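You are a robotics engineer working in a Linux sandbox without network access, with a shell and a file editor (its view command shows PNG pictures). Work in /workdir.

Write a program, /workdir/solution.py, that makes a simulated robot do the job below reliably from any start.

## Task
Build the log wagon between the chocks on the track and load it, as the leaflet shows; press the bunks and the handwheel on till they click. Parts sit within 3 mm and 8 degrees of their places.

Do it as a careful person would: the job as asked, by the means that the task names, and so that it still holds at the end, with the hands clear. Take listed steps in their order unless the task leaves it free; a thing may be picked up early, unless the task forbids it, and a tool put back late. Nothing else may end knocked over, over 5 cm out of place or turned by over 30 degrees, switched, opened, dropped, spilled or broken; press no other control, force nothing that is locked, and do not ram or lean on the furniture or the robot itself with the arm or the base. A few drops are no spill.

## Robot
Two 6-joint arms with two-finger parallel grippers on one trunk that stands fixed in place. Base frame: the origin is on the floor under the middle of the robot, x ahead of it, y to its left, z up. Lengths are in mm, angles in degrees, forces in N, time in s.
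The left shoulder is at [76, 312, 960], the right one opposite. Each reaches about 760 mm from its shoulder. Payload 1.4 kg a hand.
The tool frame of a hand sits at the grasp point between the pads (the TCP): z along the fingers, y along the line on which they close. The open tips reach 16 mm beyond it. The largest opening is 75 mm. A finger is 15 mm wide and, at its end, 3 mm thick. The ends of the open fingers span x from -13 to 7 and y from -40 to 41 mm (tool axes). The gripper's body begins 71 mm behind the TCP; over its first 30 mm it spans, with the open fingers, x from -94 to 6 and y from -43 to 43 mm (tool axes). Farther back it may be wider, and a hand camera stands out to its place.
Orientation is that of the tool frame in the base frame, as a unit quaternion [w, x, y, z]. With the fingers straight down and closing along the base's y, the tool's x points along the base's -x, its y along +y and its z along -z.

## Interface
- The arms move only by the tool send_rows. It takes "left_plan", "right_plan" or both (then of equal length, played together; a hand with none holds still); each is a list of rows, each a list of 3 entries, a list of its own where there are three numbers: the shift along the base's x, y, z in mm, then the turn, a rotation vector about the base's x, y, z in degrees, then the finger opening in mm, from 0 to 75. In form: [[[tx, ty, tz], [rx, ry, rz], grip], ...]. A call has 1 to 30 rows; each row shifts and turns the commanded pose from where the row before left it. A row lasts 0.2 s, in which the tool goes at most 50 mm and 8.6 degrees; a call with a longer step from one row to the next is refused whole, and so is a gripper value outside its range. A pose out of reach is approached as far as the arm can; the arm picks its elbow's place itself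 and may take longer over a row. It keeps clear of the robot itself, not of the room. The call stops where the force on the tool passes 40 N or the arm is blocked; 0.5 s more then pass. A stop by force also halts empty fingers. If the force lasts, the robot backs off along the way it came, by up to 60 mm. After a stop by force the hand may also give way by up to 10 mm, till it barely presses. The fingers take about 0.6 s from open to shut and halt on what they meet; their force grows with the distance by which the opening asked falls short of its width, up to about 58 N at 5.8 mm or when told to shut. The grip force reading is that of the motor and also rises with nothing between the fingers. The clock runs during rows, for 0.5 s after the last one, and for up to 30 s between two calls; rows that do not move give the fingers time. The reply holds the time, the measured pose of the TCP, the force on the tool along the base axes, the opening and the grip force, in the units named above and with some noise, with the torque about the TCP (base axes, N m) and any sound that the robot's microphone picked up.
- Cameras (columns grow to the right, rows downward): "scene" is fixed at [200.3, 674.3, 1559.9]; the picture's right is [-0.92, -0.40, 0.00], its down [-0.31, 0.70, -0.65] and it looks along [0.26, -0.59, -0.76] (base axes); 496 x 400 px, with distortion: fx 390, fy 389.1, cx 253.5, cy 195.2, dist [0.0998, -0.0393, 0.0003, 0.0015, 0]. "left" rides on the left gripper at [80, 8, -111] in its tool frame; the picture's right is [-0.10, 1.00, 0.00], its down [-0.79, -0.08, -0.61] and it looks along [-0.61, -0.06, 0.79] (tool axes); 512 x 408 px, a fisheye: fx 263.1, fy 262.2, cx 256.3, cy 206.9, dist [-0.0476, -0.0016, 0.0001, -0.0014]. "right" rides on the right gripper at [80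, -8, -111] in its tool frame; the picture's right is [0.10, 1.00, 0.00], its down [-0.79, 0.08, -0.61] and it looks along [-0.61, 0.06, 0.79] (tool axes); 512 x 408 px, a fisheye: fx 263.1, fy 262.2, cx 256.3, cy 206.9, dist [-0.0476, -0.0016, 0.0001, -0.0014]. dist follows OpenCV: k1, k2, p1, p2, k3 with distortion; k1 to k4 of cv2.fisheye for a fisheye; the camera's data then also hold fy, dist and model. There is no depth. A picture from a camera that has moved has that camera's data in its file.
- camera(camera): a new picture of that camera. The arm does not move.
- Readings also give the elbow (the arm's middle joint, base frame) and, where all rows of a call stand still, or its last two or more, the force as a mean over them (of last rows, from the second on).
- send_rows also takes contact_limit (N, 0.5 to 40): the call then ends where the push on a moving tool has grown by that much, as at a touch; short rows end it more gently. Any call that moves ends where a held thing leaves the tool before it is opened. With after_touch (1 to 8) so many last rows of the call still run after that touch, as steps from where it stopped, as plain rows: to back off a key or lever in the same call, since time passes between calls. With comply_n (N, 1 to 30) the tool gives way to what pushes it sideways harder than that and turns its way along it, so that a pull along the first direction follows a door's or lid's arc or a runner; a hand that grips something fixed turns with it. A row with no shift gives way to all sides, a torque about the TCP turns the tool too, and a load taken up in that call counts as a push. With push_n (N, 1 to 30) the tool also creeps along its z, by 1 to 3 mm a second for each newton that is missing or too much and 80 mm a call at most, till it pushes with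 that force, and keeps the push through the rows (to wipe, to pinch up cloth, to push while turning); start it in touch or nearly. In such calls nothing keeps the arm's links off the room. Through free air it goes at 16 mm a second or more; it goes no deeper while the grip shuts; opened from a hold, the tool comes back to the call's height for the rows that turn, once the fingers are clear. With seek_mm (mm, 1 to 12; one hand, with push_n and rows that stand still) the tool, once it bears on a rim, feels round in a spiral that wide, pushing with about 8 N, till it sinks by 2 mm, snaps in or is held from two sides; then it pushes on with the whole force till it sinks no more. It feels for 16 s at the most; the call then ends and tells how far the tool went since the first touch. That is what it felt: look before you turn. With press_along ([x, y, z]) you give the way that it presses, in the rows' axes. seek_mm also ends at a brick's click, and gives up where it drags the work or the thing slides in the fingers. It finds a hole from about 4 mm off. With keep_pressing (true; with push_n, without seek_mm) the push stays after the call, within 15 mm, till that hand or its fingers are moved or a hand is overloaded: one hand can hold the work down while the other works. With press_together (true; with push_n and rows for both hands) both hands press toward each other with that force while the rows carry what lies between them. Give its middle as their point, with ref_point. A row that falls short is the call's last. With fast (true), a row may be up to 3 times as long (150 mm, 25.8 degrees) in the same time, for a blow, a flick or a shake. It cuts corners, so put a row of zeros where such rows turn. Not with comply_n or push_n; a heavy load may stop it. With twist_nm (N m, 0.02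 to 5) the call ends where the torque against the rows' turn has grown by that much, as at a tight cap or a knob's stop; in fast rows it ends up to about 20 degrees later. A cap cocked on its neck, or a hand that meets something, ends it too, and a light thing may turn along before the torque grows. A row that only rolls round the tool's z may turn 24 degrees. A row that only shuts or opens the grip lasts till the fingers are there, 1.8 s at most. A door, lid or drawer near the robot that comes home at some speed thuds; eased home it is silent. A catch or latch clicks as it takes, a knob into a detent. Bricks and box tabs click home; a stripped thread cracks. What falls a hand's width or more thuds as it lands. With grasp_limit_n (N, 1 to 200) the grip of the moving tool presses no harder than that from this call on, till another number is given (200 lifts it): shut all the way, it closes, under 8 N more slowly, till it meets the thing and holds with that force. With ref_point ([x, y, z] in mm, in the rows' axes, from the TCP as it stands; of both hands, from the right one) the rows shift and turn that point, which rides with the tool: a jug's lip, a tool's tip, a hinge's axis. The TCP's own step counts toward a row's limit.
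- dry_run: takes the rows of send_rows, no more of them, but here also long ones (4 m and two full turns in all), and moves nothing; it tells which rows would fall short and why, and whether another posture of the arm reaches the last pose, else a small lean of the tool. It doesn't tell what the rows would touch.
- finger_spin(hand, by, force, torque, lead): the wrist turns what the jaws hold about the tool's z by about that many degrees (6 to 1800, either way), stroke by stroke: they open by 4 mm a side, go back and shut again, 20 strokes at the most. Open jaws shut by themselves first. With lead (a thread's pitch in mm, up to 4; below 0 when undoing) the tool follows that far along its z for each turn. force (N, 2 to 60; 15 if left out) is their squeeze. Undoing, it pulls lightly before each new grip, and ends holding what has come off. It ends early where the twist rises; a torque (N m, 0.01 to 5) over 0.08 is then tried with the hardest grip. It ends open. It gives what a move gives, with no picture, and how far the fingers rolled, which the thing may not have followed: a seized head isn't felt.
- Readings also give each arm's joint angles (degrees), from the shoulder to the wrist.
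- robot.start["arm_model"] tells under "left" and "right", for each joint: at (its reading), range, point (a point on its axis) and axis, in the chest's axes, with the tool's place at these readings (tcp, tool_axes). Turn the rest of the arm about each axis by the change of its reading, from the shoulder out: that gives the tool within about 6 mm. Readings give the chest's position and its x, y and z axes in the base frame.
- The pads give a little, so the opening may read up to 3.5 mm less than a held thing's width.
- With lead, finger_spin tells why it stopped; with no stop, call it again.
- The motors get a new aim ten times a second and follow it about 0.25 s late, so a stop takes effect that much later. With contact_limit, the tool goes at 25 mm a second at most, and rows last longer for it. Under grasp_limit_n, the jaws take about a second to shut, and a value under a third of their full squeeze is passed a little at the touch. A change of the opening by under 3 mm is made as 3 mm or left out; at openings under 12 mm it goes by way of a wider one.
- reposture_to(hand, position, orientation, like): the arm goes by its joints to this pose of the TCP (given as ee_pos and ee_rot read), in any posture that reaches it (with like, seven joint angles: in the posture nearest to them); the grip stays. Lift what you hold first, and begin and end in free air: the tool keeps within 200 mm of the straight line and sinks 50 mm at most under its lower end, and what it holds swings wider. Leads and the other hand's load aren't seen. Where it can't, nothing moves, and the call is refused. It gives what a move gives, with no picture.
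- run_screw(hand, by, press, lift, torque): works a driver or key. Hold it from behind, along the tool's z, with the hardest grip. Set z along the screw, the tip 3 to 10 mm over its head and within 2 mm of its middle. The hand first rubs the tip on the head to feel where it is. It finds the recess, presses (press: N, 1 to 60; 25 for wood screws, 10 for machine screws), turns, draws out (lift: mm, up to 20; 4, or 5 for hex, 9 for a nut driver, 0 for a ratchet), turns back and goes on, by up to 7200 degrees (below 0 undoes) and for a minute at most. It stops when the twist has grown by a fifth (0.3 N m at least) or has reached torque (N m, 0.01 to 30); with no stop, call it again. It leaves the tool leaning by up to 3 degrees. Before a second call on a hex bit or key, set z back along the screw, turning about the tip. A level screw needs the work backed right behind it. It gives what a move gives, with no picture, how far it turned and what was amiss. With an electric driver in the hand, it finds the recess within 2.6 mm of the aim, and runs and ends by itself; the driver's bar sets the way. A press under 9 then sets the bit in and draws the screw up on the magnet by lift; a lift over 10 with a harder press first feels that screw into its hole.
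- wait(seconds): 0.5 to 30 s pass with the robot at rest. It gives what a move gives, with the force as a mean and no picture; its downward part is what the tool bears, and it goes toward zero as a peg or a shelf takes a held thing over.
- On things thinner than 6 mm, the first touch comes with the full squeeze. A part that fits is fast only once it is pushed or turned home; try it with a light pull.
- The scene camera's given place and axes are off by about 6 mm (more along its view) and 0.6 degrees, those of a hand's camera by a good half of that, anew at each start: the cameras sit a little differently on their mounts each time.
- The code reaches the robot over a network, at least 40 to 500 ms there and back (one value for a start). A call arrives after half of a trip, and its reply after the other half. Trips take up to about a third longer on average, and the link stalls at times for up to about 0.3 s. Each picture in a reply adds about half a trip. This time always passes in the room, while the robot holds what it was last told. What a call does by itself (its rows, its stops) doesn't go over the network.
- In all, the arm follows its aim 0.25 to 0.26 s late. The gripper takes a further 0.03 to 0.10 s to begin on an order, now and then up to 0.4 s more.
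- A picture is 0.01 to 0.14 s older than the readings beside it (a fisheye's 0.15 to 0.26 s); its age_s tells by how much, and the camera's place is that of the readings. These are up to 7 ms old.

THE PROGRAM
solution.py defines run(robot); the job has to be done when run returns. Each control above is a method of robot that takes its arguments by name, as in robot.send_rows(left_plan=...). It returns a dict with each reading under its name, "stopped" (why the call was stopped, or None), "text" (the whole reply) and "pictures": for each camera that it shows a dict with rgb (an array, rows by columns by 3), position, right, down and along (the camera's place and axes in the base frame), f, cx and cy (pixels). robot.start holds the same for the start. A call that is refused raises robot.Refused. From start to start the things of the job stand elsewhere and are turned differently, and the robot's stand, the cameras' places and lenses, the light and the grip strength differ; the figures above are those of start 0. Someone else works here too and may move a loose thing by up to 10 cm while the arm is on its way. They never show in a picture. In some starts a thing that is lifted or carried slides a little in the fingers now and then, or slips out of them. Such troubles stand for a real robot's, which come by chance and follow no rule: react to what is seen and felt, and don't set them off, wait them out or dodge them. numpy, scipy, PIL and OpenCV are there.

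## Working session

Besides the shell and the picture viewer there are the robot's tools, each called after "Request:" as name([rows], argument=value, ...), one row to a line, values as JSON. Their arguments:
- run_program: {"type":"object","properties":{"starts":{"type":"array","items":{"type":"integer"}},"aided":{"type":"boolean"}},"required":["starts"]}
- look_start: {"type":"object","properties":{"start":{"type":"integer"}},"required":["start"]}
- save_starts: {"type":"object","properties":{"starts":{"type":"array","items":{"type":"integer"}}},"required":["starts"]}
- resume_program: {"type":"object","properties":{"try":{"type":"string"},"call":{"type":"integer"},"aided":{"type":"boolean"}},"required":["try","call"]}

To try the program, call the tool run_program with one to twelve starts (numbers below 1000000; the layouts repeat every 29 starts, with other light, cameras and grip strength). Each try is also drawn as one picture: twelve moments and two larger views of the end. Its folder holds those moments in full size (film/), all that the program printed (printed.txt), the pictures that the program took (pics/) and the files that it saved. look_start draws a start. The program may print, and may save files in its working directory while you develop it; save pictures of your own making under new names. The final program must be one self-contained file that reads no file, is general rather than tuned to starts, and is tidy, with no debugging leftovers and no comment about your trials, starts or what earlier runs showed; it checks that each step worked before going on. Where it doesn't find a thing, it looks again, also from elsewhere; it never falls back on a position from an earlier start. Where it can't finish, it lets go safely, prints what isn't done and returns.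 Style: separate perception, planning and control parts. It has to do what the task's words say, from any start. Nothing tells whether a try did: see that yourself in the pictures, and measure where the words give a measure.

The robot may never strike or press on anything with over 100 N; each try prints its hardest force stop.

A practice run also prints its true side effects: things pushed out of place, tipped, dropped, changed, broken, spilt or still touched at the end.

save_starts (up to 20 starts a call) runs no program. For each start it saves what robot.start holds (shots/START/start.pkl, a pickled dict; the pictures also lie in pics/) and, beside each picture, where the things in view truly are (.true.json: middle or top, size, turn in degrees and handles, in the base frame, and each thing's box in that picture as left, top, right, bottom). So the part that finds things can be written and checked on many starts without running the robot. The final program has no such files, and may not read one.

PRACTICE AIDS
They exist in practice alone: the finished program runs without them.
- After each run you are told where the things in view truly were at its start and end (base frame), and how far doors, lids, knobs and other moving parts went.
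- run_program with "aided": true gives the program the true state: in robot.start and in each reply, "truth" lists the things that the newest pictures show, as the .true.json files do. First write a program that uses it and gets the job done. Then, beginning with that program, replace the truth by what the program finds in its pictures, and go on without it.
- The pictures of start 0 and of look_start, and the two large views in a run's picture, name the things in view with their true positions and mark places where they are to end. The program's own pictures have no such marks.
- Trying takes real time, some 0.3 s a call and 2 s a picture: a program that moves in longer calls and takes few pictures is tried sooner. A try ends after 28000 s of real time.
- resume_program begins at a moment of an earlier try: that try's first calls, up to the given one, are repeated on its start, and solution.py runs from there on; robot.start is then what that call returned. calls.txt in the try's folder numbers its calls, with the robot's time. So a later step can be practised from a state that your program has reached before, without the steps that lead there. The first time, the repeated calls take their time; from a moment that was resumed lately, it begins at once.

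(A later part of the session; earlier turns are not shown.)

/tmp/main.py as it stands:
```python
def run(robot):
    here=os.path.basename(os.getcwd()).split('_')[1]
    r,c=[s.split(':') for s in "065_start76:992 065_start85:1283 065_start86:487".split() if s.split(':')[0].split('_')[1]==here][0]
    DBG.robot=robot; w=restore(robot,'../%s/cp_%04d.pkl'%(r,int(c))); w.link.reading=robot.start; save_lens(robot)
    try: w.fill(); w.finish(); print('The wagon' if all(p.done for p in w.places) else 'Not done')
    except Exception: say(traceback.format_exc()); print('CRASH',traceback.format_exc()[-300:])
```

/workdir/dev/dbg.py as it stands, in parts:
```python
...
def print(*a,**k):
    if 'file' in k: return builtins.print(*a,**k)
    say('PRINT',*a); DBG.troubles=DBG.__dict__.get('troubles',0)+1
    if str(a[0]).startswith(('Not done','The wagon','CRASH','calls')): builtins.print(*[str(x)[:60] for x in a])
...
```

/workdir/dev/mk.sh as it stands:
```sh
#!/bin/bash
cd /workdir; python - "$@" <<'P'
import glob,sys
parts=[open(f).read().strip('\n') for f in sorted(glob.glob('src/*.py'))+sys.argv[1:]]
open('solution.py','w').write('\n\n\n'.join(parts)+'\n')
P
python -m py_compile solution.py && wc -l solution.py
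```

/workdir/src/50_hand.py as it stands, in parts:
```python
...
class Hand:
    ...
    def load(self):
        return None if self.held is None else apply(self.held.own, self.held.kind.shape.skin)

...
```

View /workdir/runs/071_start164/film.png

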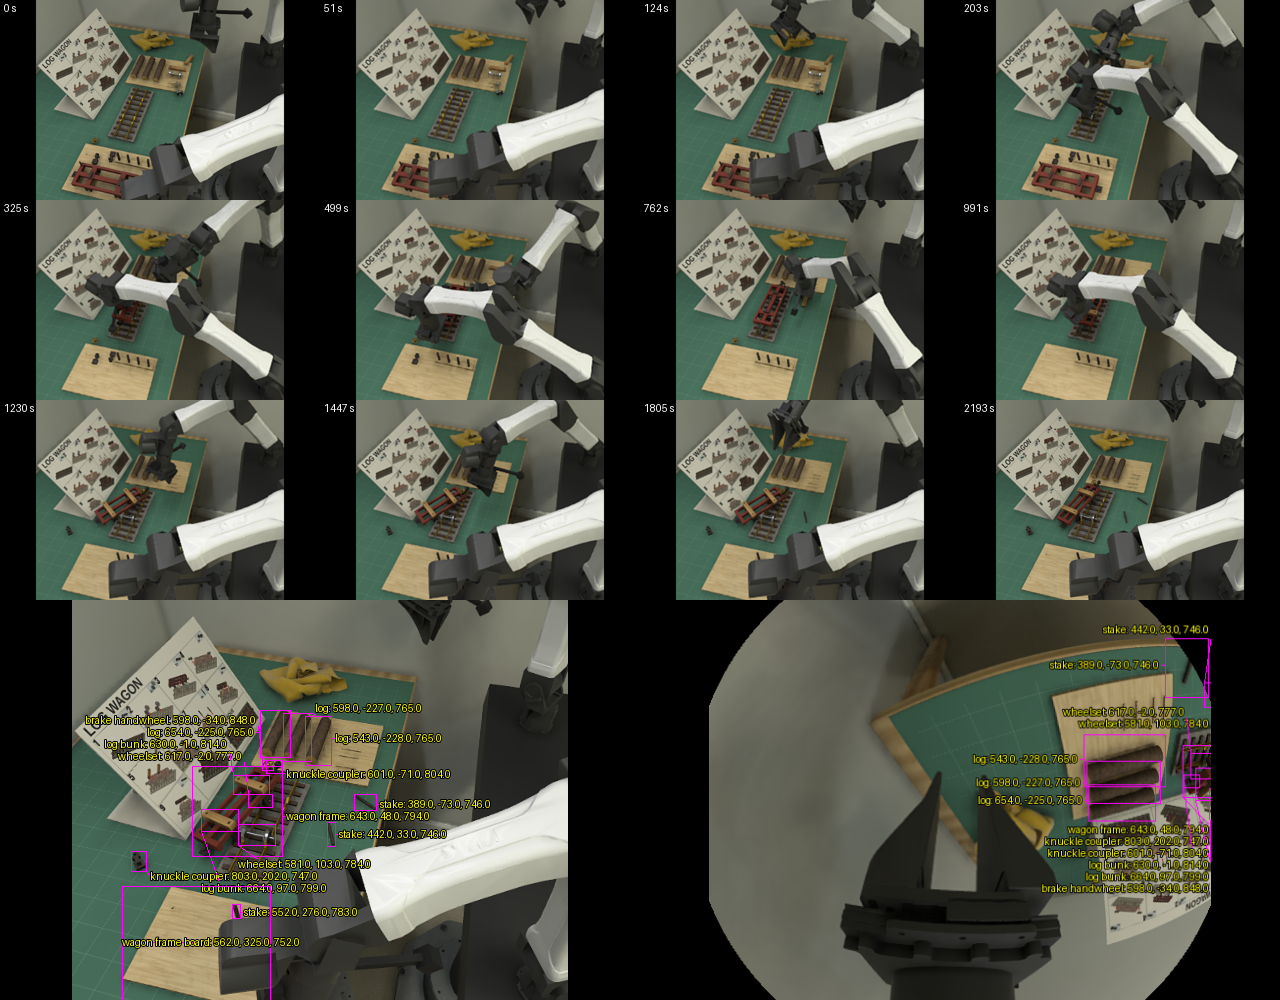

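View /workdir/runs/071_start152/film.png

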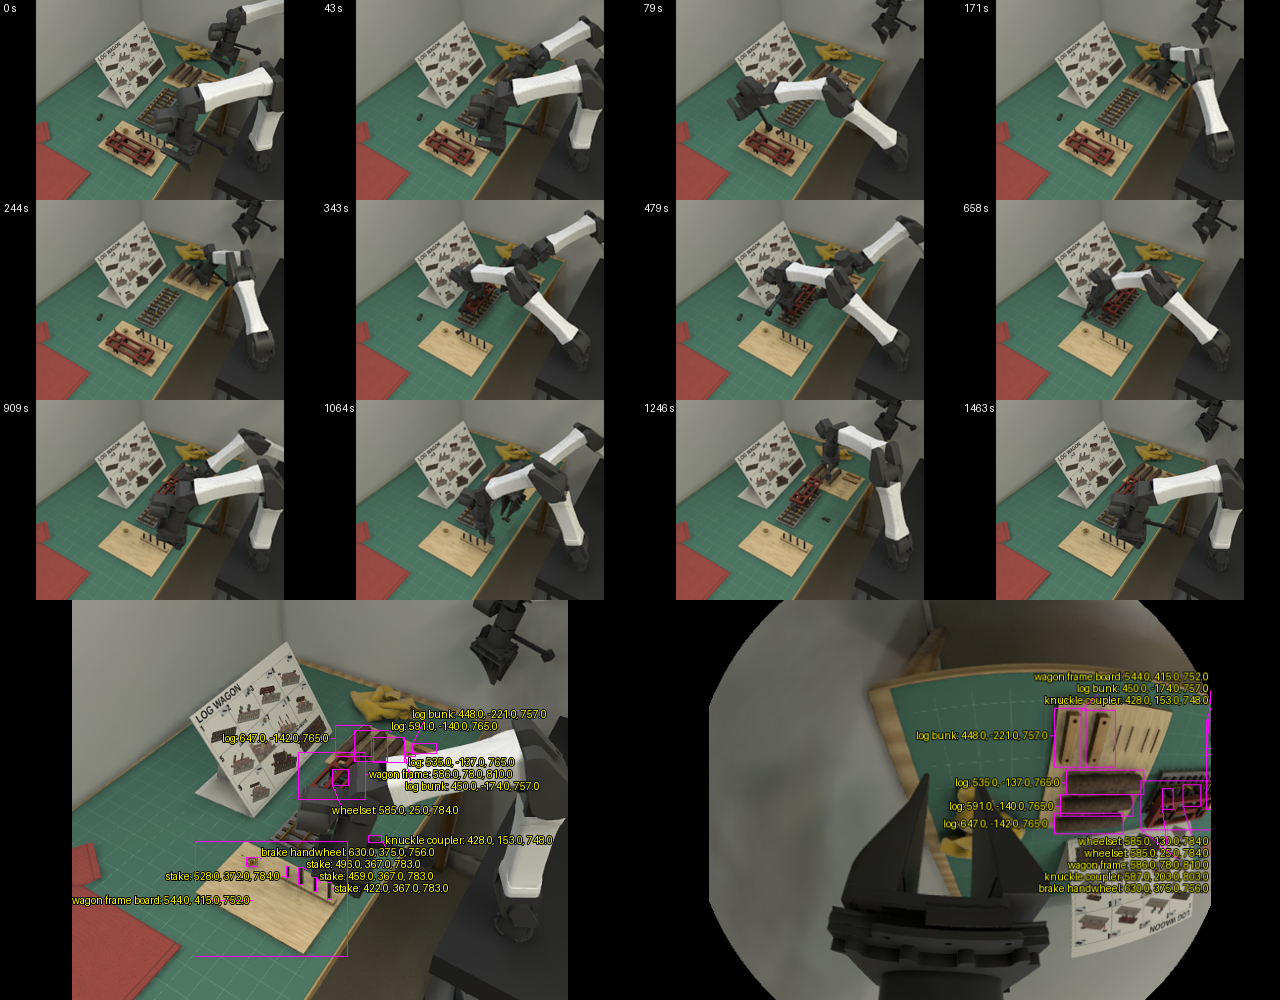

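```bash
cd /workdir && ls runs/071_start164/pics | head -5; cat runs/071_start164/pics/$(ls runs/071_start164/pics | grep json | sed -n 20p) | cut -c1-900; awk '$2>960 && $2<1240' runs/071_start164/calls.txt | awk '{printf "%s:%s:%s ", $1,$2,substr($4,1,3)}' | fold -w 200; cat dev/show.py; cat dev/res.sh
```

```text
000_left.json
000_left.png
000_right.json
000_right.png
000_scene.json
{"position": [597.3, 368.9, 894.2], "right": [0.2691, 0.9593, 0.0856], "down": [-0.1041, -0.0593, 0.9928], "along": [0.9575, -0.2759, 0.0839], "f": 263.1, "cx": 256.3, "cy": 206.9, "fy": 262.2, "dist": [-0.0476, -0.0016, 0.0001, -0.0014], "model": "fisheye", "age_s": 0.216}
615:960.6:sen 616:961.6:sen 617:962.7:sen 618:963.8:sen 619:964.9:sen 620:965.9:sen 621:967.0:sen 622:968.1:sen 623:968.2:cam 624:968.5:cam 625:970.2:cam 626:970.5:cam 627:973.4:sen 628:975.3:sen 629:
975.4:cam 630:975.7:cam 631:982.8:sen 632:984.1:sen 633:988.9:sen 634:989.0:cam 635:991.2:sen 636:991.3:cam 637:992.7:sen 638:993.8:sen 639:994.9:sen 640:995.9:sen 641:997.0:sen 642:998.1:sen 643:999.
1:sen 644:1000.3:sen 645:1005.6:sen 646:1005.7:cam 647:1007.6:sen 648:1009.3:sen 649:1009.4:cam 650:1010.7:sen 651:1011.8:sen 652:1012.9:sen 653:1014.0:sen 654:1015.2:sen 655:1016.9:sen 656:1018.5:sen
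 657:1020.0:sen 658:1021.7:sen 659:1023.6:sen 660:1025.2:sen 661:1026.5:sen 662:1028.4:sen 663:1030.2:sen 664:1030.4:cam 665:1030.6:cam 666:1036.7:sen 667:1037.9:sen 668:1042.1:sen 669:1042.3:cam 670:
1044.2:sen 671:1045.9:sen 672:1046.0:cam 673:1047.4:sen 674:1048.4:sen 675:1049.7:sen 676:1049.8:cam 677:1051.9:sen 678:1052.0:cam 679:1059.3:sen 680:1061.4:sen 681:1066.8:sen 682:1066.9:cam 683:1067.
1:cam 684:1070.0:sen 685:1070.1:cam 686:1070.4:cam 687:1072.5:sen 688:1073.6:sen 689:1074.7:sen 690:1075.8:sen 691:1077.6:sen 692:1079.6:sen 693:1079.7:cam 694:1080.0:cam 695:1082.0:sen 696:1083.1:sen
 697:1084.2:sen 698:1085.2:sen 699:1086.3:sen 700:1087.3:sen 701:1088.5:sen 702:1089.5:sen 703:1090.6:sen 704:1091.6:sen 705:1093.3:sen 706:1095.0:sen 707:1095.1:cam 708:1095.4:cam 709:1097.5:sen 710:
1098.5:sen 711:1099.6:sen 712:1101.3:sen 713:1102.9:sen 714:1103.1:cam 715:1103.4:cam 716:1105.5:sen 717:1106.6:sen 718:1107.7:sen 719:1108.7:sen 720:1109.8:sen 721:1110.9:sen 722:1112.0:sen 723:1113.
0:sen 724:1114.1:sen 725:1115.2:sen 726:1116.2:sen 727:1117.3:sen 728:1118.4:sen 729:1119.4:sen 730:1119.6:cam 731:1119.8:cam 732:1122.9:sen 733:1128.8:sen 734:1128.9:cam 735:1129.2:cam 736:1131.7:sen
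 737:1138.6:sen 738:1144.9:sen 739:1147.6:sen 740:1147.7:cam 741:1150.5:sen 742:1150.7:cam 743:1155.4:sen 744:1155.5:cam 745:1165.1:sen 746:1165.3:cam 747:1167.9:sen 748:1168.0:cam 749:1172.0:sen 750:
1172.1:cam 751:1183.6:sen 752:1183.8:cam 753:1186.9:sen 754:1187.0:cam 755:1190.2:sen 756:1190.3:cam 757:1192.7:sen 758:1192.9:cam 759:1202.0:sen 760:1202.2:cam 761:1204.8:sen 762:1205.0:cam 763:1208.
3:sen 764:1208.5:cam 765:1211.8:sen 766:1211.9:cam 767:1215.0:sen 768:1215.2:cam 769:1225.8:sen 770:1226.0:cam 771:1229.6:sen 772:1229.8:cam 773:1232.9:sen 774:1233.1:cam 775:1235.5:sen 776:1235.7:cam
 777:1239.0:sen 778:1239.2:cam exec(open('/workdir/dev/off.py').read())
import glob
ims=[]; sc=0.75; cols=3
for a in sys.argv[1:]:
    if a[0]=='s': sc=float(a[1:]); continue
    if a[0]=='c': cols=int(a[1:]); continue
    if a[0]=='r': run='/workdir/'+a; ns=np.array(sorted(int(os.path.basename(f)[:-4]) for f in glob.glob(run+'/w/*.pkl'))); lr=run if os.path.exists(run+'/lens.pkl') else sorted(glob.glob('/workdir/runs/*_'+run.split('_')[-1]+'/lens.pkl'))[-1].rsplit('/',1)[0]; continue
    n=ns[ns>=int(a)][0]; v=wview(run,n,lr)
    dots=[(visible_lines(t.kind.shape,t.pose,v)[1][::2],(0,0,255) if t in v.held else (255,255,0)) for t in v.things if t.kind not in LANDMARKS and np.linalg.norm(t.centre-v.pose[:3,3])<400]
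    ims.append(upright(v,sc,0.7,dots=dots))
sheet(ims,cols)
#!/bin/bash
# dev/res.sh RUN CALL [python statement instead of fill+finish]
cd /workdir; body="${3:-w.fill(); w.finish(); print('The wagon' if all(p.done for p in w.places) else 'Not done')}"
cat > /tmp/main.py <<P
def run(robot):
    DBG.robot=robot; w=restore(robot,'../$1/cp_$(printf %04d $2).pkl'); w.link.reading=robot.start; save_lens(robot)
    try: $body
    except Exception: say(traceback.format_exc()); print('CRASH',traceback.format_exc()[-300:])
P
dev/mk.sh dev/dbg.py /tmp/main.py
```

```bash
cd /workdir && cat src/60_worker.py src/62_place.py
```

```text
# ======================================================================================================
# Control: looking and moving with both arms
# ======================================================================================================

class Worker:
    """Both hands, in the scene that they see."""

    def __init__(self, robot):
        self.link, self.scene = Link(robot), Scene()
        self.left, self.right = self.hands = self.link.hands = [Hand(self.link, side) for side in ("left", "right")]

    def other(self, hand):
        return self.right if hand is self.left else self.left

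    def obstacles(self, hand):
        """The groups of solids that a hand keeps clear of."""
        scene = self.scene
        return scene.table, scene.walls + scene.solids(hand.held), self.other(hand).solids.grown(ARMS_APART)

    def snap(self, hand):
        """A new picture, taken at rest and placed by the mat's grid."""
        for _ in range(3):
            view = View(self.link.call("camera", camera=hand.side)["pictures"][hand.side], hand.lens, hand.opening)
            if gap(view.pose, hand.kinematics.forward(hand.motors) @ hand.nominal_mount)[0] < 4:
                break
            self.link.call("wait", seconds=0.5)
        view.read, view.screens = hand.read, self.other(hand).solids
        if hand.mount_support < 0.7 and not hand.held:
            mount, share = measure_mount(view, hand.nominal_mount)
            if share > hand.mount_support:
                hand.calibration.mount, hand.mount_support = mount, share
        view.mount = hand.calibration.mount
        expected, covariance = hand.calibration.expect(view.read)
        self.scene.origin = register(view, expected, covariance, self.scene.origin)
        if view.share and np.trace(covariance[:2, :2]) > 25:
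            self.scene.pick_square(view)
        self.scene.views.append(view)
        return view

    def look(self, hands, spreads=None, expected=None):
        """Takes a picture with each hand and fits the given things anew. Gives those that should show but don't."""
        views = {hand: self.snap(hand) for hand in hands}
        shots = list(views.values())
        for hand, view in views.items():
            if hand.held:
                hand.held.carrier, hand.held.own = view, inverse(view.mount) @ hand.held.own
        if min(view.share for view in shots) < 0.8 or not spreads:
            self.scene.adjust({}, shots)
        priors, missing = {}, []
        for thing, spread in (spreads or {}).items():
            fit, prior = self.scene.follow(thing, shots, spread, (expected or {}).get(thing, ()))
            if fit.support > LOOKS[thing.kind].least - 0.1:
                thing.pose, thing.lost, priors[thing] = fit.pose, False, prior
            elif self.scene.shows(thing, shots):
                missing.append(thing)
        if priors:
            self.scene.adjust(priors, shots)
        for hand, view in views.items():
            hand.calibration.learn(view.read, view.pose, view.covariance)
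            if hand.held:
                hand.held.carrier, hand.held.own = hand, view.mount @ hand.held.own
        return missing

    def see(self, hands, spreads, expected=None):
        """As look, but each of the things has to show."""
        missing = self.look(hands, spreads, expected)
        for thing in missing:
            thing.doubted = True
        if missing:
            raise Trouble(f"the {missing[0].kind.name} is not where it was")

    def go(self, hand, posture):
        route = plan_path(hand.arm, hand.posture, posture, hand.opening, self.obstacles(hand), hand.load)
        if route is None:
            raise Trouble(f"no free way for the {hand.side} arm")
        hand.swing(route)

    def park(self, hand):
        posture = parked(hand.arm, self.scene.room)
        if np.abs(hand.posture - posture).max() > 6:
            self.go(hand, posture)

    def face(self, hand, target, distance, elevation, azimuths=(0,), extra=Solids(), fault=None):
        """Brings the hand's camera to see a point; tells whether it could."""
        obstacles = self.obstacles(hand)
        postures = plan_views(hand.arm, np.array(target, float), hand.opening, union([*obstacles, extra]),
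                              distance, elevation, azimuths, fault)
        postures = list(itertools.islice(postures, 8))
        for k, posture in enumerate(postures + postures[:2]):
            route = plan_path(hand.arm, hand.posture, posture, hand.opening, obstacles, roundabout=k >= len(postures))
            if route:
                hand.swing(route)
                return True
        return False

    def grasp(self, hand, thing, hold):
        """Shuts the fingers on a thing."""
        grip, spread = inverse(thing.pose) @ hold.tool, SEATED if thing.carrier else RESTING

        def tool_at(height):
            tool = thing.pose @ grip
            return shifted(tool, way_out(tool) * height)

        hand.set_opening(hold.opening)
        self.go(hand, hand.arm.solve(tool_at(hold.hover)))
        self.see([hand], {thing: spread})
        hand.line(tool_at(16), 4)
        hand.line(tool_at(5), 3)
        (self.look if thing.carrier else self.see)([hand], {thing: spread})
        hand.glide(PAD, apply(tool_at(0), PAD), 1.5)
        if hand.force[2] > 12:
            hand.rise(1.5)
        opening = hand.set_opening(0)
        if not (hand.grips if hold.grip.rough else -4.0 < opening - hold.grip.width < 1.0):
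            thing.doubted = True
            raise Trouble(f"the fingers shut to {opening:.0f} mm on the {thing.kind.name}")
        aside = apply(inverse(hand.tool) @ tool_at(0), PAD)[1]
        thing.pose = shifted(thing.pose, -aside * hand.tool[:3, 1])

    def take(self, hand, thing, hold):
        """Grasps a thing and lifts it clear."""
        self.grasp(hand, thing, hold)
        if not hold.grip.rough:
            self.look([hand], {thing: GRASPED})
        thing.mount_on(hand)
        hand.held = thing
        hand.rise(thing.kind.depth + 16)
        if not hold.grip.rough:
            self.see([hand], {thing: IN_HAND})

    def let_go(self, hand, hold):
        hand.held = None
        hand.set_opening(hold.opening)
        hand.rise(hold.hover)

    def set_down(self, hand, stage):
        """Sets the held part down on the mat."""
        part = hand.held
        hold = plan_release(hand.arm, part, hand.opening + 1.5, stage.released, self.scene.room + self.scene.solids(part))
        if hold is None:
            raise Trouble(f"the {part.kind.name} can't be set down with this grip")
        part.own = inverse(hold.tool) @ stage.released
        self.go(hand, hand.arm.solve(shifted(hold.tool, 24 * EZ)))
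        self.look([hand], {part: IN_HAND})
        hand.line(shifted(stage.released, 6 * EZ) @ inverse(part.own), 3)
        self.look([hand], {part: IN_HAND})
        hand.glide(apply(part.own, part.kind.centre), apply(stage.released, part.kind.centre) + 0.3 * EZ, 1.3, 3)
        part.mount_on(None)
        self.let_go(hand, hold)
        part.pose = shifted(stage.settled, (part.centre - apply(stage.settled, part.kind.centre)) * [1, 1, 0])
        part.doubted = bool(self.look([hand], {part: RESTING})) or part.toppled or not np.array_equal(*stage)

    def withdraw(self, hand):
        """Takes a hand up from what it was at when its work broke off."""
        part = hand.held
        if part and not hand.grips:
            hand.held, part.doubted = None, True
            part.mount_on(None)
            part.pose = flat_pose(*part.centre[:2], MAT_Z) @ part.kind.lying(part.pose[:3, :3])
        elif hand.grips and not part:
            hand.set_opening(hand.opening + 10)
        if hand.arm.clearance(hand.posture[None], hand.opening, union(self.obstacles(hand)), hand.load)[0] < 10:
            hand.rise(HOVER)

    def put_away(self, hand):
        stage = plan_putting_away(hand.arm, hand.held, hand.opening + 1.5, self.scene)
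        if stage is None:
            raise Trouble(f"there is no room to set the {hand.held.kind.name} down")
        self.park(self.other(hand))
        self.set_down(hand, stage)

    def touch(self, hand, touch, thing):
        """Stands the shut fingertips on a thing."""
        point, spread = apply(inverse(thing.pose) @ touch.tool, touch.tip), SEATED if thing.carrier else RESTING

        def tool_at(height):
            return shifted(touch.tool, apply(thing.pose, point) - apply(touch.tool, touch.tip) + height * EZ)

        hand.set_opening(0)
        self.go(hand, hand.arm.solve(tool_at(18)))
        self.see([hand], {thing: spread})
        hand.line(tool_at(7), 3)
        self.look([hand], {thing: spread})
        hand.glide(touch.tip, apply(tool_at(0.5), touch.tip), 1.3)

    def press(self, hand, steadying=()):
        """Presses ever harder with what a hand grips till there is a click, and lets off again.

        Other hands, each with a point of its tool, steady the work meanwhile. The jolt of the click may stop the arm."""
        clicks, force = self.link.clicks, 0.0
        with contextlib.suppress(Trouble):
            while self.link.clicks == clicks and force < 36 and np.linalg.norm(hand.force) < 34:
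                force += np.clip((35 - np.linalg.norm(hand.force)) / 2, 2, 6)
                for helper, tip in steadying:
                    helper.bear(tip, 3 + 0.6 * force)
                hand.bear(PAD, force)
        for presser, tip in ((hand, PAD), *steadying):
            presser.bear(tip, 0)

    def rake(self, hand, part):
        """Pushes a part with the stake that the hand holds, stroke by stroke, till it is easy to take."""
        stake, scene = hand.held, self.scene

        def tool_for(t, height=0.0):
            return shifted(t, height * EZ) @ inverse(stake.own)

        for _ in range(20):
            others, planned = scene.solids(part, stake), part.centre
            stroke = plan_stroke(hand.arm, part, stake.own, scene.room, others)
            if stroke is None or easy_to_take(hand.arm, part, scene.room + others):
                return
            self.go(hand, hand.arm.solve(tool_for(stroke.first, 16)))
            self.see([hand], {part: RESTING, stake: IN_HAND})
            if np.linalg.norm(part.centre - planned) < 2:
                hand.line(tool_for(stroke.first, 5), 3)
                hand.glide(apply(stake.own, RAKE_TIP), apply(stroke.first, RAKE_TIP), 1.5)
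                hand.line(tool_for(stroke.last), 3)
                hand.rise(16)
                part.pose = shifted(part.pose, stroke.shift)
                self.see([hand], {part: PUSHED})
# ======================================================================================================
# Control: putting a part in its place
# ======================================================================================================

class Fitting:
    """Puts the part that a hand holds in a place, while the other hand watches.

    Where the part does not enter, it is tried a little aside: mostly along the pads, where its place is least sure."""

    OFFSETS = ((0, 0), (0, 0), (-1.2, 0), (1.2, 0), (-2.3, 0), (2.3, 0), (0, 0.9), (0, -0.9))

    def __init__(self, worker, hand, place):
        self.worker, self.scene, self.hand, self.place = worker, worker.scene, hand, place
        self.part, self.helper, self.eyes = hand.held, worker.other(hand), [hand]
        self.depth, self.hold, self.turned, self.clicks = place.kind.depth, None, np.eye(4), worker.link.clicks

    def run(self):
        self.bring()
        along = unit(np.cross(self.hold.tool[:3, 1], EZ))
        for offset in np.array(self.OFFSETS) @ [along, np.cross(EZ, along)]:
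            self.align(offset)
            if self.enter(offset):
                break
            self.hand.line(self.tool_at(self.depth + 16), 4, learn=False)
        else:
            raise Trouble(f"the {self.place.name} does not go in")
        if self.worker.link.popped and not self.clicked:
            raise Trouble("a part has come unsnapped")
        self.place.take_in(self.part)
        self.place.clicked = self.place.snaps and self.clicked
        self.worker.let_go(self.hand, self.hold)
        spreads = {self.part: LET_GO} | dict.fromkeys(self.neighbours(), LAID) | self.bearers()
        self.worker.see(self.eyes, spreads, {self.part: [self.place.over()]} | self.rockings())

    @property
    def clicked(self):
        return self.worker.link.clicks > self.clicks

    def goal(self, height):
        return self.place.over(height) @ self.turned

    def tool_at(self, height):
        return self.goal(height) @ inverse(self.part.own)

    def bearers(self):
        """The parts under the place, with how far each may have moved."""
        return {thing: SEATED for thing in self.scene.things
                if self.place.below.part.rides_on(thing) and thing.kind not in LANDMARKS}

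    def neighbours(self):
        """The parts that the work may have pushed aside."""
        return []

    def rockings(self):
        """How the frame may stand while a part bears on it beyond its wheels."""
        below, x = self.place.below, self.place.own[0, 3]
        if abs(x) <= AXLE_X or below.kind is not FRAME:
            return {}
        axle = pose((np.sign(x) * AXLE_X, 0, SEAT_Z))
        return {below.part: [below.over() @ axle @ spun(EY, np.sign(x) * angle) @ inverse(axle) for angle in (0, 1.5, 3, 4.5, 6)]}

    def see(self):
        self.worker.see(self.eyes, {self.part: IN_HAND} | self.bearers(), self.rockings())

    def bring(self):
        """Carries the part to above its place, and brings the other camera to where it sees the work."""
        hand, part, goal = self.hand, self.part, self.place.over()
        self.hold = plan_release(hand.arm, part, hand.opening + 1.5, goal, self.scene.room + self.scene.solids(part), True)
        if self.hold is None:
            raise Trouble(f"the {self.place.name} can't be put in with this grip")
        self.turned = inverse(goal) @ self.hold.tool @ part.own
        self.worker.go(hand, hand.arm.solve(self.tool_at(self.place.entry)))
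        working = union(hand.arm.solids(hand.arm.solve(self.tool_at(height)), hand.opening + 16)
                        for height in (0, self.place.entry + 12))
        point = apply(self.place.over(self.depth / 2), part.kind.centre)
        own_sight = unit(point - apply(self.hold.tool, hand.arm.mount[:3, 3]))
        screens = hand.arm.solids(hand.arm.solve(self.hold.tool), hand.opening) + self.scene.solids(part)
        screens, marks = screens.near(point, 200), apply(self.place.over(self.depth / 2), part.kind.shape.skin[:24])

        def fault(eye):
            shown, apart = 1 - screens.hides(marks, eye).mean(), 1 - (unit(point - eye) @ own_sight) ** 2
            return -3 * np.log(max(shown * apart, 0.01))

        if self.worker.face(self.helper, point, 190, 35, range(-60, 61, 20), working.grown(ARMS_APART) + part.solids, fault):
            self.eyes.append(self.helper)
        self.see()

    def align(self, offset):
        """Brings the part to just above where it enters, by what the cameras see."""
        hand = self.hand
        for attempt in range(4):
            if attempt or self.place.entry > self.depth + 20:
                hand.line(self.tool_at(self.depth + 17), 4)
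            hand.line(self.tool_at(self.depth + 8), 2.5)
            self.see()
            for height in (4.5, 1.5):
                goal = shifted(self.goal(self.depth + height), offset)
                hand.glide(self.part.own[:3, 3], goal[:3, 3])
            if np.linalg.norm((self.part.pose - goal)[:2, 3]) < 0.8 and gap(self.part.pose, goal)[1] < 1.5:
                break

    def lower(self, height, offset):
        """Lets the part down to a height, or till it is held up; gives the height at which it shows."""
        self.hand.glide(self.part.own[:3, 3], self.goal(height)[:3, 3] + offset, 0.9, 3)
        self.see()
        return self.place.miss(self.part)[0][2]

    def enter(self, offset):
        """Lets the part down into its place, all but the last bit, which it falls; tells whether it went in."""
        if self.lower(self.depth - 3.5, offset) > self.depth - 1.8:
            return False
        return self.lower(2, offset) < self.depth - 2.8


class Laying(Fitting):
    """Puts in a log, which nothing but the hand brings to its place lengthwise.

    To leave a margin, one that lands near the end of its tolerance is laid again, each time less strictly."""

    def run(self):
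        self.place.end_play = 1.8 + 0.5 * self.place.tries
        super().run()
        self.place.tries += 1
        self.place.end_play += 0.8 * self.place.filled

    def neighbours(self):
        return [log for log in self.scene.of(LOG) if log.carrier is self.place.below.part and log is not self.part]

    def enter(self, offset):
        if not super().enter(offset):
            return False
        for _ in range(3):
            if abs(self.place.miss(self.part)[0][0]) < 1.0:
                break
            self.hand.line(self.tool_at(8), 3)
            self.lower(2, np.zeros(3))
        return True


class Pressing(Fitting):
    """Puts in a part and presses it on before it lets go."""

    def enter(self, offset):
        self.lower(self.depth - 4, offset)
        if not self.entered and np.linalg.norm(self.place.miss(self.part)[0][:2]) < 2.5:
            self.hand.feel_in()
            self.see()
        if self.entered and not self.clicked:
            self.hand.glide(self.part.own[:3, 3], self.goal(1)[:3, 3], 0.9, 3)
        if self.entered and not self.clicked:
            self.worker.press(self.hand)
            if not self.clicked:
                self.see()
        return self.clicked or self.place.holds(self.part)

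    @property
    def entered(self):
        return self.clicked or self.place.miss(self.part)[0][2] < self.depth - 2.5


class Snapping:
    """Grasps a part that sits loosely in its place and presses it home, while the other hand keeps the wagon from tipping.

    One that shows to be right down after three full presses is home, though its click was not heard."""

    def __init__(self, worker, place):
        self.worker, self.place, self.part, self.frame = worker, place, place.part, place.below.part
        self.hand = worker.right if place.own[0, 3] > 0 else worker.left
        self.helper = worker.other(self.hand)

    def run(self):
        worker, hand, helper, clicks = self.worker, self.hand, self.helper, self.worker.link.clicks
        self.part.pose = self.place.over(1)
        plan = plan_snapping(hand.arm, helper.arm, self.place, worker.scene)
        if plan is None:
            raise Trouble(f"the hands have no room to press the {self.place.name} on")
        hold, touch = plan
        worker.park(hand)
        worker.touch(helper, touch, self.frame)
        worker.grasp(hand, self.part, hold)
        try:
            worker.press(hand, [(helper, touch.tip)])
        finally:
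            self.place.clicked = worker.link.clicks > clicks
        self.place.tries += 1
        worker.let_go(hand, hold)
        helper.rise(HOVER)
        worker.see([hand, helper], {self.part: SEATED if self.place.clicked else LET_GO, self.frame: SEATED})
        self.place.clicked |= self.place.tries >= 3 and self.place.miss(self.part)[0][2] < 0.7
        if not self.place.clicked:
            raise Trouble(f"the {self.place.name} did not click")
```

```bash
cd /workdir && ls runs/071_start164/pics | grep png | sed 's/.png//' | sort -n | tail -3; grep -c camera runs/071_start164/calls.txt; cat > dev/pics.py <<'P'
import sys,glob,json,os,cv2,numpy as np
run=sys.argv[1]; a,b=map(int,sys.argv[2:4]); cols=int(sys.argv[4]) if len(sys.argv)>4 else 4; sc=float(sys.argv[5]) if len(sys.argv)>5 else 0.62
calls=[l.split() for l in open(f'/workdir/runs/{run}/calls.txt')]; cams=[(int(c[0]),float(c[1])) for c in calls if c[-1]=='camera']
fs=sorted((f for f in glob.glob(f'/workdir/runs/{run}/pics/*.png') if not os.path.basename(f).startswith('000_')),key=lambda f:int(os.path.basename(f).split('_')[0]))
print(len(cams),len(fs))
ims=[]
for (n,t),f in zip(cams,fs):
    if a<=n<=b:
        im=cv2.imread(f)[::-1,::-1]; im=(255*(im/255.)**0.75).astype(np.uint8); im=cv2.resize(im,None,fx=sc,fy=sc,interpolation=cv2.INTER_AREA if sc<1 else cv2.INTER_CUBIC)
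        cv2.putText(im,'%d %.0fs %s'%(n,t,os.path.basename(f)[:-4]),(3,14),0,0.45,(0,255,255),1); ims.append(im)
while len(ims)%cols: ims.append(0*ims[0])
cv2.imwrite('/workdir/v/a.png',np.vstack([np.hstack(ims[i:i+cols]) for i in range(0,len(ims),cols)]))
P
python dev/pics.py 071_start164 669 745
```

```text
1254_right
1256_right
1258_right
410
410 410
```

View /workdir/v/a.png

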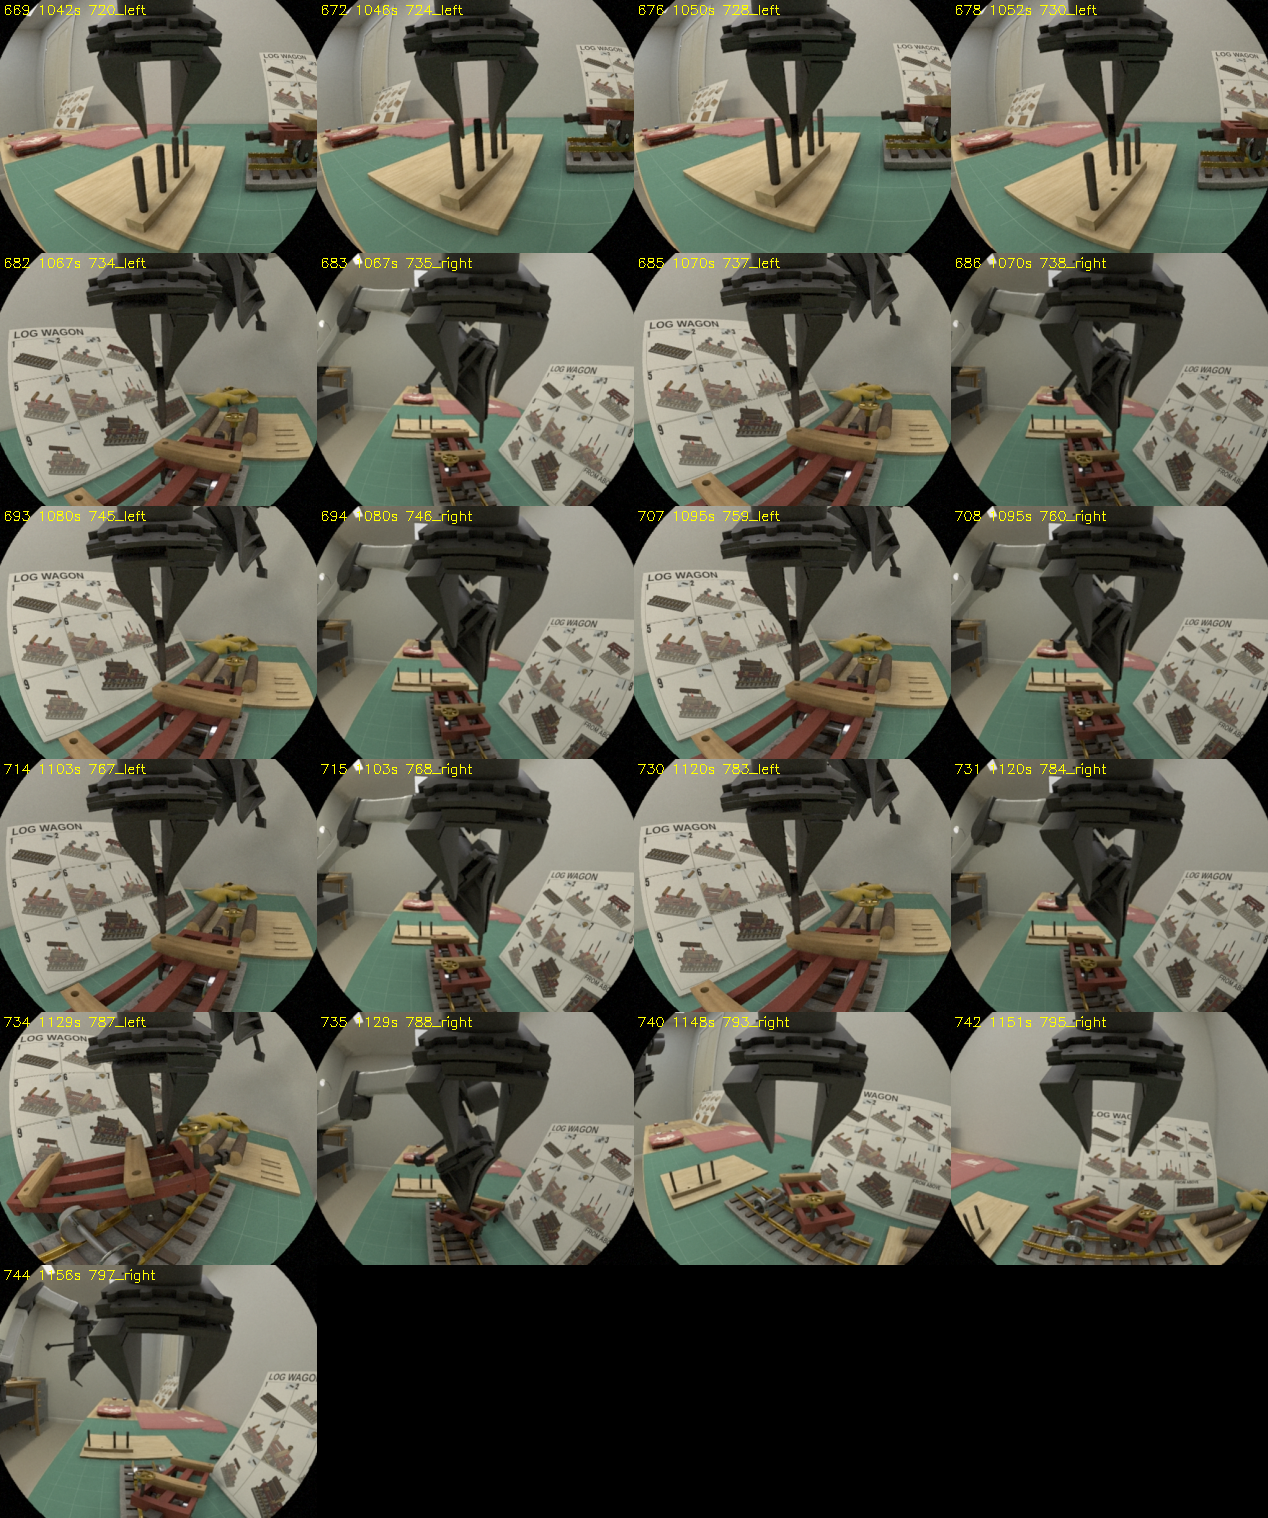

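```bash
cd /workdir && python - <<'P'
import json,numpy as np,cv2
np.set_printoptions(precision=2,suppress=True,linewidth=200)
ims=[]
for n in (734,737,745,759,767,783,787):
    d=json.load(open(f'runs/071_start164/pics/{n}_left.json')); R=np.array([d['right'],d['down'],d['along']]).T; p=np.array(d['position'])
    Rm=np.array([[-0.10,1,0],[-0.79,-0.08,-0.61],[-0.61,-0.06,0.79]]).T; Rt=R@np.linalg.inv(Rm); tcp=p-Rt@[80,8,-111]
    print(n,p,'tcp',tcp,'z',Rt[:,2],'y',Rt[:,1])
row=[];row2=[]
for n in (734,737,745,759,767,783):
    im=cv2.imread(f'runs/071_start164/pics/{n}_left.png')[::-1,::-1][150:340,200:320]; row.append(cv2.resize((255*(im/255.)**0.7).astype(np.uint8),None,fx=2.1,fy=2.1,interpolation=cv2.INTER_CUBIC))
    im=cv2.imread(f'runs/071_start164/pics/{n+1}_right.png')[::-1,::-1][190:380,190:310]; row2.append(cv2.resize((255*(im/255.)**0.7).astype(np.uint8),None,fx=2.1,fy=2.1,interpolation=cv2.INTER_CUBIC))
cv2.imwrite('v/a.png',np.vstack([np.hstack(row),np.hstack(row2)]))
P
cat src/50_hand.py
```

```text
734 [527.5 104.8 925.5] tcp [609.31  -4.93 917.65] z [ 0.51 -0.59 -0.63] y [0.76 0.64 0.01]
737 [527.4 107.  912.3] tcp [610.07  -1.95 902.73] z [ 0.5  -0.59 -0.64] y [ 0.76  0.65 -0.01]
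745 [527.9 102.9 917.4] tcp [609.52  -6.38 903.58] z [ 0.48 -0.58 -0.66] y [ 0.76  0.64 -0.01]
759 [528.4 102.3 917.4] tcp [610.31  -6.89 904.59] z [ 0.48 -0.58 -0.66] y [ 0.76  0.64 -0.01]
767 [529.  101.3 924.1] tcp [610.38  -7.71 907.12] z [ 0.48 -0.56 -0.68] y [0.76 0.64 0.01]
783 [533.2 100.1 912.6] tcp [614.74  -9.27 899.  ] z [ 0.5  -0.57 -0.66] y [0.76 0.64 0.02]
787 [519.2 108.7 889.6] tcp [595.02   0.61 852.69] z [ 0.34 -0.53 -0.78] y [ 0.75  0.64 -0.11]
# ======================================================================================================
# Control: driving one arm
# ======================================================================================================

class Trouble(Exception):
    """A step did not work."""


class Link:
    """The robot, with its latest readings. A stop sets the aims of both hands to where they are."""

    def __init__(self, robot):
        self.robot, self.reading, self.hands = robot, robot.start, []
        self.clicks, self.popped = 0, False

    def call(self, name, **arguments):
        try:
            reply = getattr(self.robot, name)(**arguments)
        except self.robot.Refused as refusal:
            raise Trouble(f"{name} was refused: {refusal}") from refusal
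        if "left_ee_pos" in reply:
            self.reading = reply
        for hand in self.hands if reply.get("stopped") else ():
            hand.forget_aim()
        heard = reply["text"].partition("heard:")[2].partition("\n")[0]
        self.clicks += "snap" in heard or "click" in heard
        self.popped |= "pop" in heard
        return reply


class Hand:
    """Moves an arm to true poses.

    A joint follows its motor with some play, and the motor trails its aim by its friction, so each joint
    is led by both. The aims are kept with a slow offset in them; a quicker one fades as the arm moves.
    Under a load the motors give way, by so many degrees to the newton metre."""

    PLAY = np.array([0.15, 0.055, 0.0, 0.0, 0.11, 0.06])
    TRAIL = np.array([0.08, 0.28, 0.13, 0.58, 0.6, 0.58])
    GIVE = np.array([0.2, 0.19, 0.19, 4.9, 5.0, 5.0])

    def __init__(self, link, side):
        self.link, self.side = link, side
        self.arm = Arm(link.reading, side)
        self.kinematics, self.calibration = self.arm.kinematics, self.arm.calibration
        self.forget_aim()
        self.last_joints = self.motors
        self.asked_opening = min(self.opening, 75.0)
        self.held, self.carrier = None, None
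        picture = link.reading["pictures"][side]
        self.lens, self.mount_support = Lens(picture), 0.4
        self.nominal_mount = self.calibration.mount = inverse(self.read) @ View(picture, self.lens, self.opening).pose

    @property
    def motors(self):
        return self.kinematics.solve(read_pose(self.link.reading, self.side))

    @property
    def joints(self):
        motors = self.motors
        self.last_joints = np.clip(self.last_joints, motors - self.PLAY, motors + self.PLAY)
        return self.last_joints

    @property
    def read(self):
        return self.kinematics.forward(self.joints)

    @property
    def tool(self):
        return self.calibration.tool(self.read)

    pose = tool

    @property
    def solids(self):
        return self.arm.solids(self.posture, self.opening)

    @property
    def load(self):
        return None if self.held is None else apply(self.held.own, self.held.kind.shape.skin)

    @property
    def posture(self):
        return self.arm.solve(self.tool)

    @property
    def opening(self):
        return self.link.reading[self.side + "_opening"]

    @property
    def grips(self):
        """Whether the fingers are shut on something."""
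        return self.asked_opening == 0 and self.opening > 1.5

    @property
    def force(self):
        return np.array(self.link.reading[self.side + "_wrist_force"])

    def joints_for(self, tool):
        return self.kinematics.solve(self.calibration.reading_for(tool))

    def rows(self, aims):
        """Rows that take the commanded pose through these joint angles."""
        poses, rows = self.kinematics.forward(np.array([self.aim, *aims])), []
        for a, b in zip(poses, poses[1:]):
            count = int((np.array(gap(a, b)) / (45, 8.2)).max()) + 1
            step = difference(b, a) / count
            rows += [[step[:3].tolist(), np.degrees(step[3:]).tolist(), self.asked_opening]] * count
        return rows

    def send(self, rows, **options):
        return self.link.call("send_rows", **{self.side + "_plan": rows}, **options)

    def move(self, rows):
        reply = self.send(rows)
        if reply["stopped"] or "out of reach" in reply["text"]:
            self.forget_aim()
            raise Trouble(f"the {self.side} arm was stopped: {reply['stopped'] or 'out of reach'}")

    def still(self, count=1):
        return [[[0.0] * 3, [0.0] * 3, self.asked_opening]] * count

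    def forget_aim(self):
        self.aim, self.wander, self.strain = self.motors, np.zeros(6), np.zeros(6)

    def follow(self, path, learn=True):
        """Leads the joints through a list of angles."""
        path, before, first_motors, slack = np.array(path), self.joints, self.motors, self.PLAY + self.TRAIL
        lead, aims = np.clip(self.aim + self.wander - before, -slack, slack), []
        for q, step in zip(path, np.diff(path, axis=0, prepend=before[None])):
            share = np.clip(np.abs(step) / (0.3 * slack), 0, 1)
            lead = share * np.sign(step) * slack + (1 - share) * lead
            aims.append(q + lead)
        points = self.kinematics.forward(np.array([self.aim + self.wander, *aims]))[:, :3, 3]
        length = np.linalg.norm(np.diff(points, axis=0), axis=1).sum()
        self.wander = self.wander * np.exp(-length / 9)
        aims = self.kinematics.within(aims - self.wander)
        rows = self.rows(aims) + self.still()
        for first in range(0, len(rows), 30):
            self.move(rows[first:first + 30])
        self.aim = aims[-1]
        for q in path:
            self.last_joints = np.where(np.abs(q - path[-1]) > 1.5 * slack, q, self.last_joints)
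        if learn:
            self._learn_aim(first_motors, lead, length)

    def _learn_aim(self, before, lead, length):
        """A motor that has moved tells where its aim lies; one that stuck, that it lies near."""
        now, believed = self.motors, self.aim + self.wander
        slid = (np.abs(now - before) > 0.04) & ((length < 30) | (np.abs(lead) > 0.8 * self.TRAIL))
        way = np.sign(now - before if length < 30 else lead)
        surprise = np.where(slid, now + way * self.TRAIL, np.clip(believed, now - self.TRAIL, now + self.TRAIL)) - believed
        size = gap(self.kinematics.forward(believed + surprise), self.kinematics.forward(believed))[0]
        lasting = max(np.interp(length, (20, 150), (0.15, 0.6)), np.interp(size, (2, 6), (0.15, 0.8)))
        self.aim = self.aim + lasting * surprise
        self.wander = self.wander + (1 - lasting) * np.array([0.6, 0.3, 0.6, 0.1, 0, 0]) * surprise

    def swing(self, route):
        """Goes through true postures by the joints, gently when it carries something."""
        q, stride = self.posture, (14, 5) if self.held else (32, 6.2)
        error = self.joints - q
        final = self.joints_for(self.arm.forward(route[-1])) - route[-1]
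        path = []
        for goal in route:
            count = int(np.abs(goal - q).max() / 6) + 1
            while np.abs(goal - q).max() > 0.01:
                leg = np.linspace(q, goal, count + 1)
                poses = self.kinematics.forward(leg)
                if (np.array([gap(a, b) for a, b in zip(poses, poses[1:])]) < stride).all():
                    path += list(leg[1:])
                    break
                count += 1 + count // 5
            q = goal
        if len(path) > 1:
            path.insert(-1, 0.7 * path[-1] + 0.3 * path[-2])
        if path:
            self.follow(np.array(path) + np.linspace(error, final, len(path) + 1)[1:])

    def line(self, tool, step=12.0, learn=True):
        """Goes straight to a true pose."""
        first, last = self.read, self.calibration.reading_for(tool)
        length, angle = gap(last, first)
        count = int(max(length / step, angle / 4)) + 1
        poses = [nudged(first, difference(last, first) * (k + 1) / count) for k in range(count)]
        self.follow(self.kinematics.solve(np.array(poses)), learn)

    def rise(self, height):
        """Goes up from what it has touched: straight up, but for open fingers, which slide out along their pads."""
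        self.line(shifted(self.tool, height * (way_out(self.tool) if self.asked_opening else EZ)), 6, learn=False)

    def shift(self, step):
        """Shifts the commanded pose, with no lead."""
        aim = self.kinematics.within(self.kinematics.solve(shifted(self.kinematics.forward(self.aim), step)))
        self.move(self.rows([aim]) + self.still())
        self.aim = aim

    def bear(self, point, force):
        """Presses straight down with a point of the tool, by leading each joint as far as it gives under that force."""
        tool, points, axes = self.kinematics.chain(self.motors)
        strain = -force * self.GIVE * np.cross(axes, apply(tool, point) - points)[:, 2] / 1000
        count = 2 + int(np.abs(strain - self.strain).max() / 2)
        aims = self.kinematics.within(self.aim + np.linspace(0, strain - self.strain, count + 1)[1:])
        self.move(self.rows(aims) + self.still(2))
        self.aim, self.strain = aims[-1], self.strain + aims[-1] - self.aim

    def feel_in(self):
        """Feels round with what it holds till that sinks in, and takes the strain off again."""
        self.send(self.still(3), push_n=10, press_along=[0, 0, -1], seek_mm=3)
        self.send(self.still(10), push_n=1.5, press_along=[0, 0, -1])
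        self.forget_aim()

    def steer(self, aside):
        """A small step of the command that takes a point of the tool towards a level shift."""
        out = (self.tool[:3, 3] - self.arm.base) * [1, 1, 0]
        sweep = np.radians(np.cross(self.kinematics.axes[0], out))
        swing = aside @ unit(sweep)
        idle = np.sign(swing) * self.PLAY[0] - (self.motors - self.joints)[0]
        return 0.45 * aside / max(np.linalg.norm(aside) / 2.5, 1) + 0.6 * idle * sweep * (abs(swing) > 0.35)

    def glide(self, point, goal, pace=1.0, push=4.0):
        """Comes down steadily until a point of the tool is at the goal's height, steering it to the goal.

        Gives the height left, if the hand bears hard on something or is held up though it is led lower by push."""
        led = height = (apply(self.tool, point) - goal)[2]
        while height > 0.3 and height - led < push + 5 * (self.force[2] < 1.5) and self.force[2] < 12:
            step = min(pace, height + 0.3)
            self.shift(self.steer((goal - apply(self.tool, point)) * [1, 1, 0]) - step * EZ)
            height = (apply(self.tool, point) - goal)[2]
            led = min(led - step + 0.08, height)
        return height

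    def set_opening(self, opening):
        self.asked_opening = float(np.clip(opening, 0, 75))
        self.send(self.still(2))
        return self.opening
```

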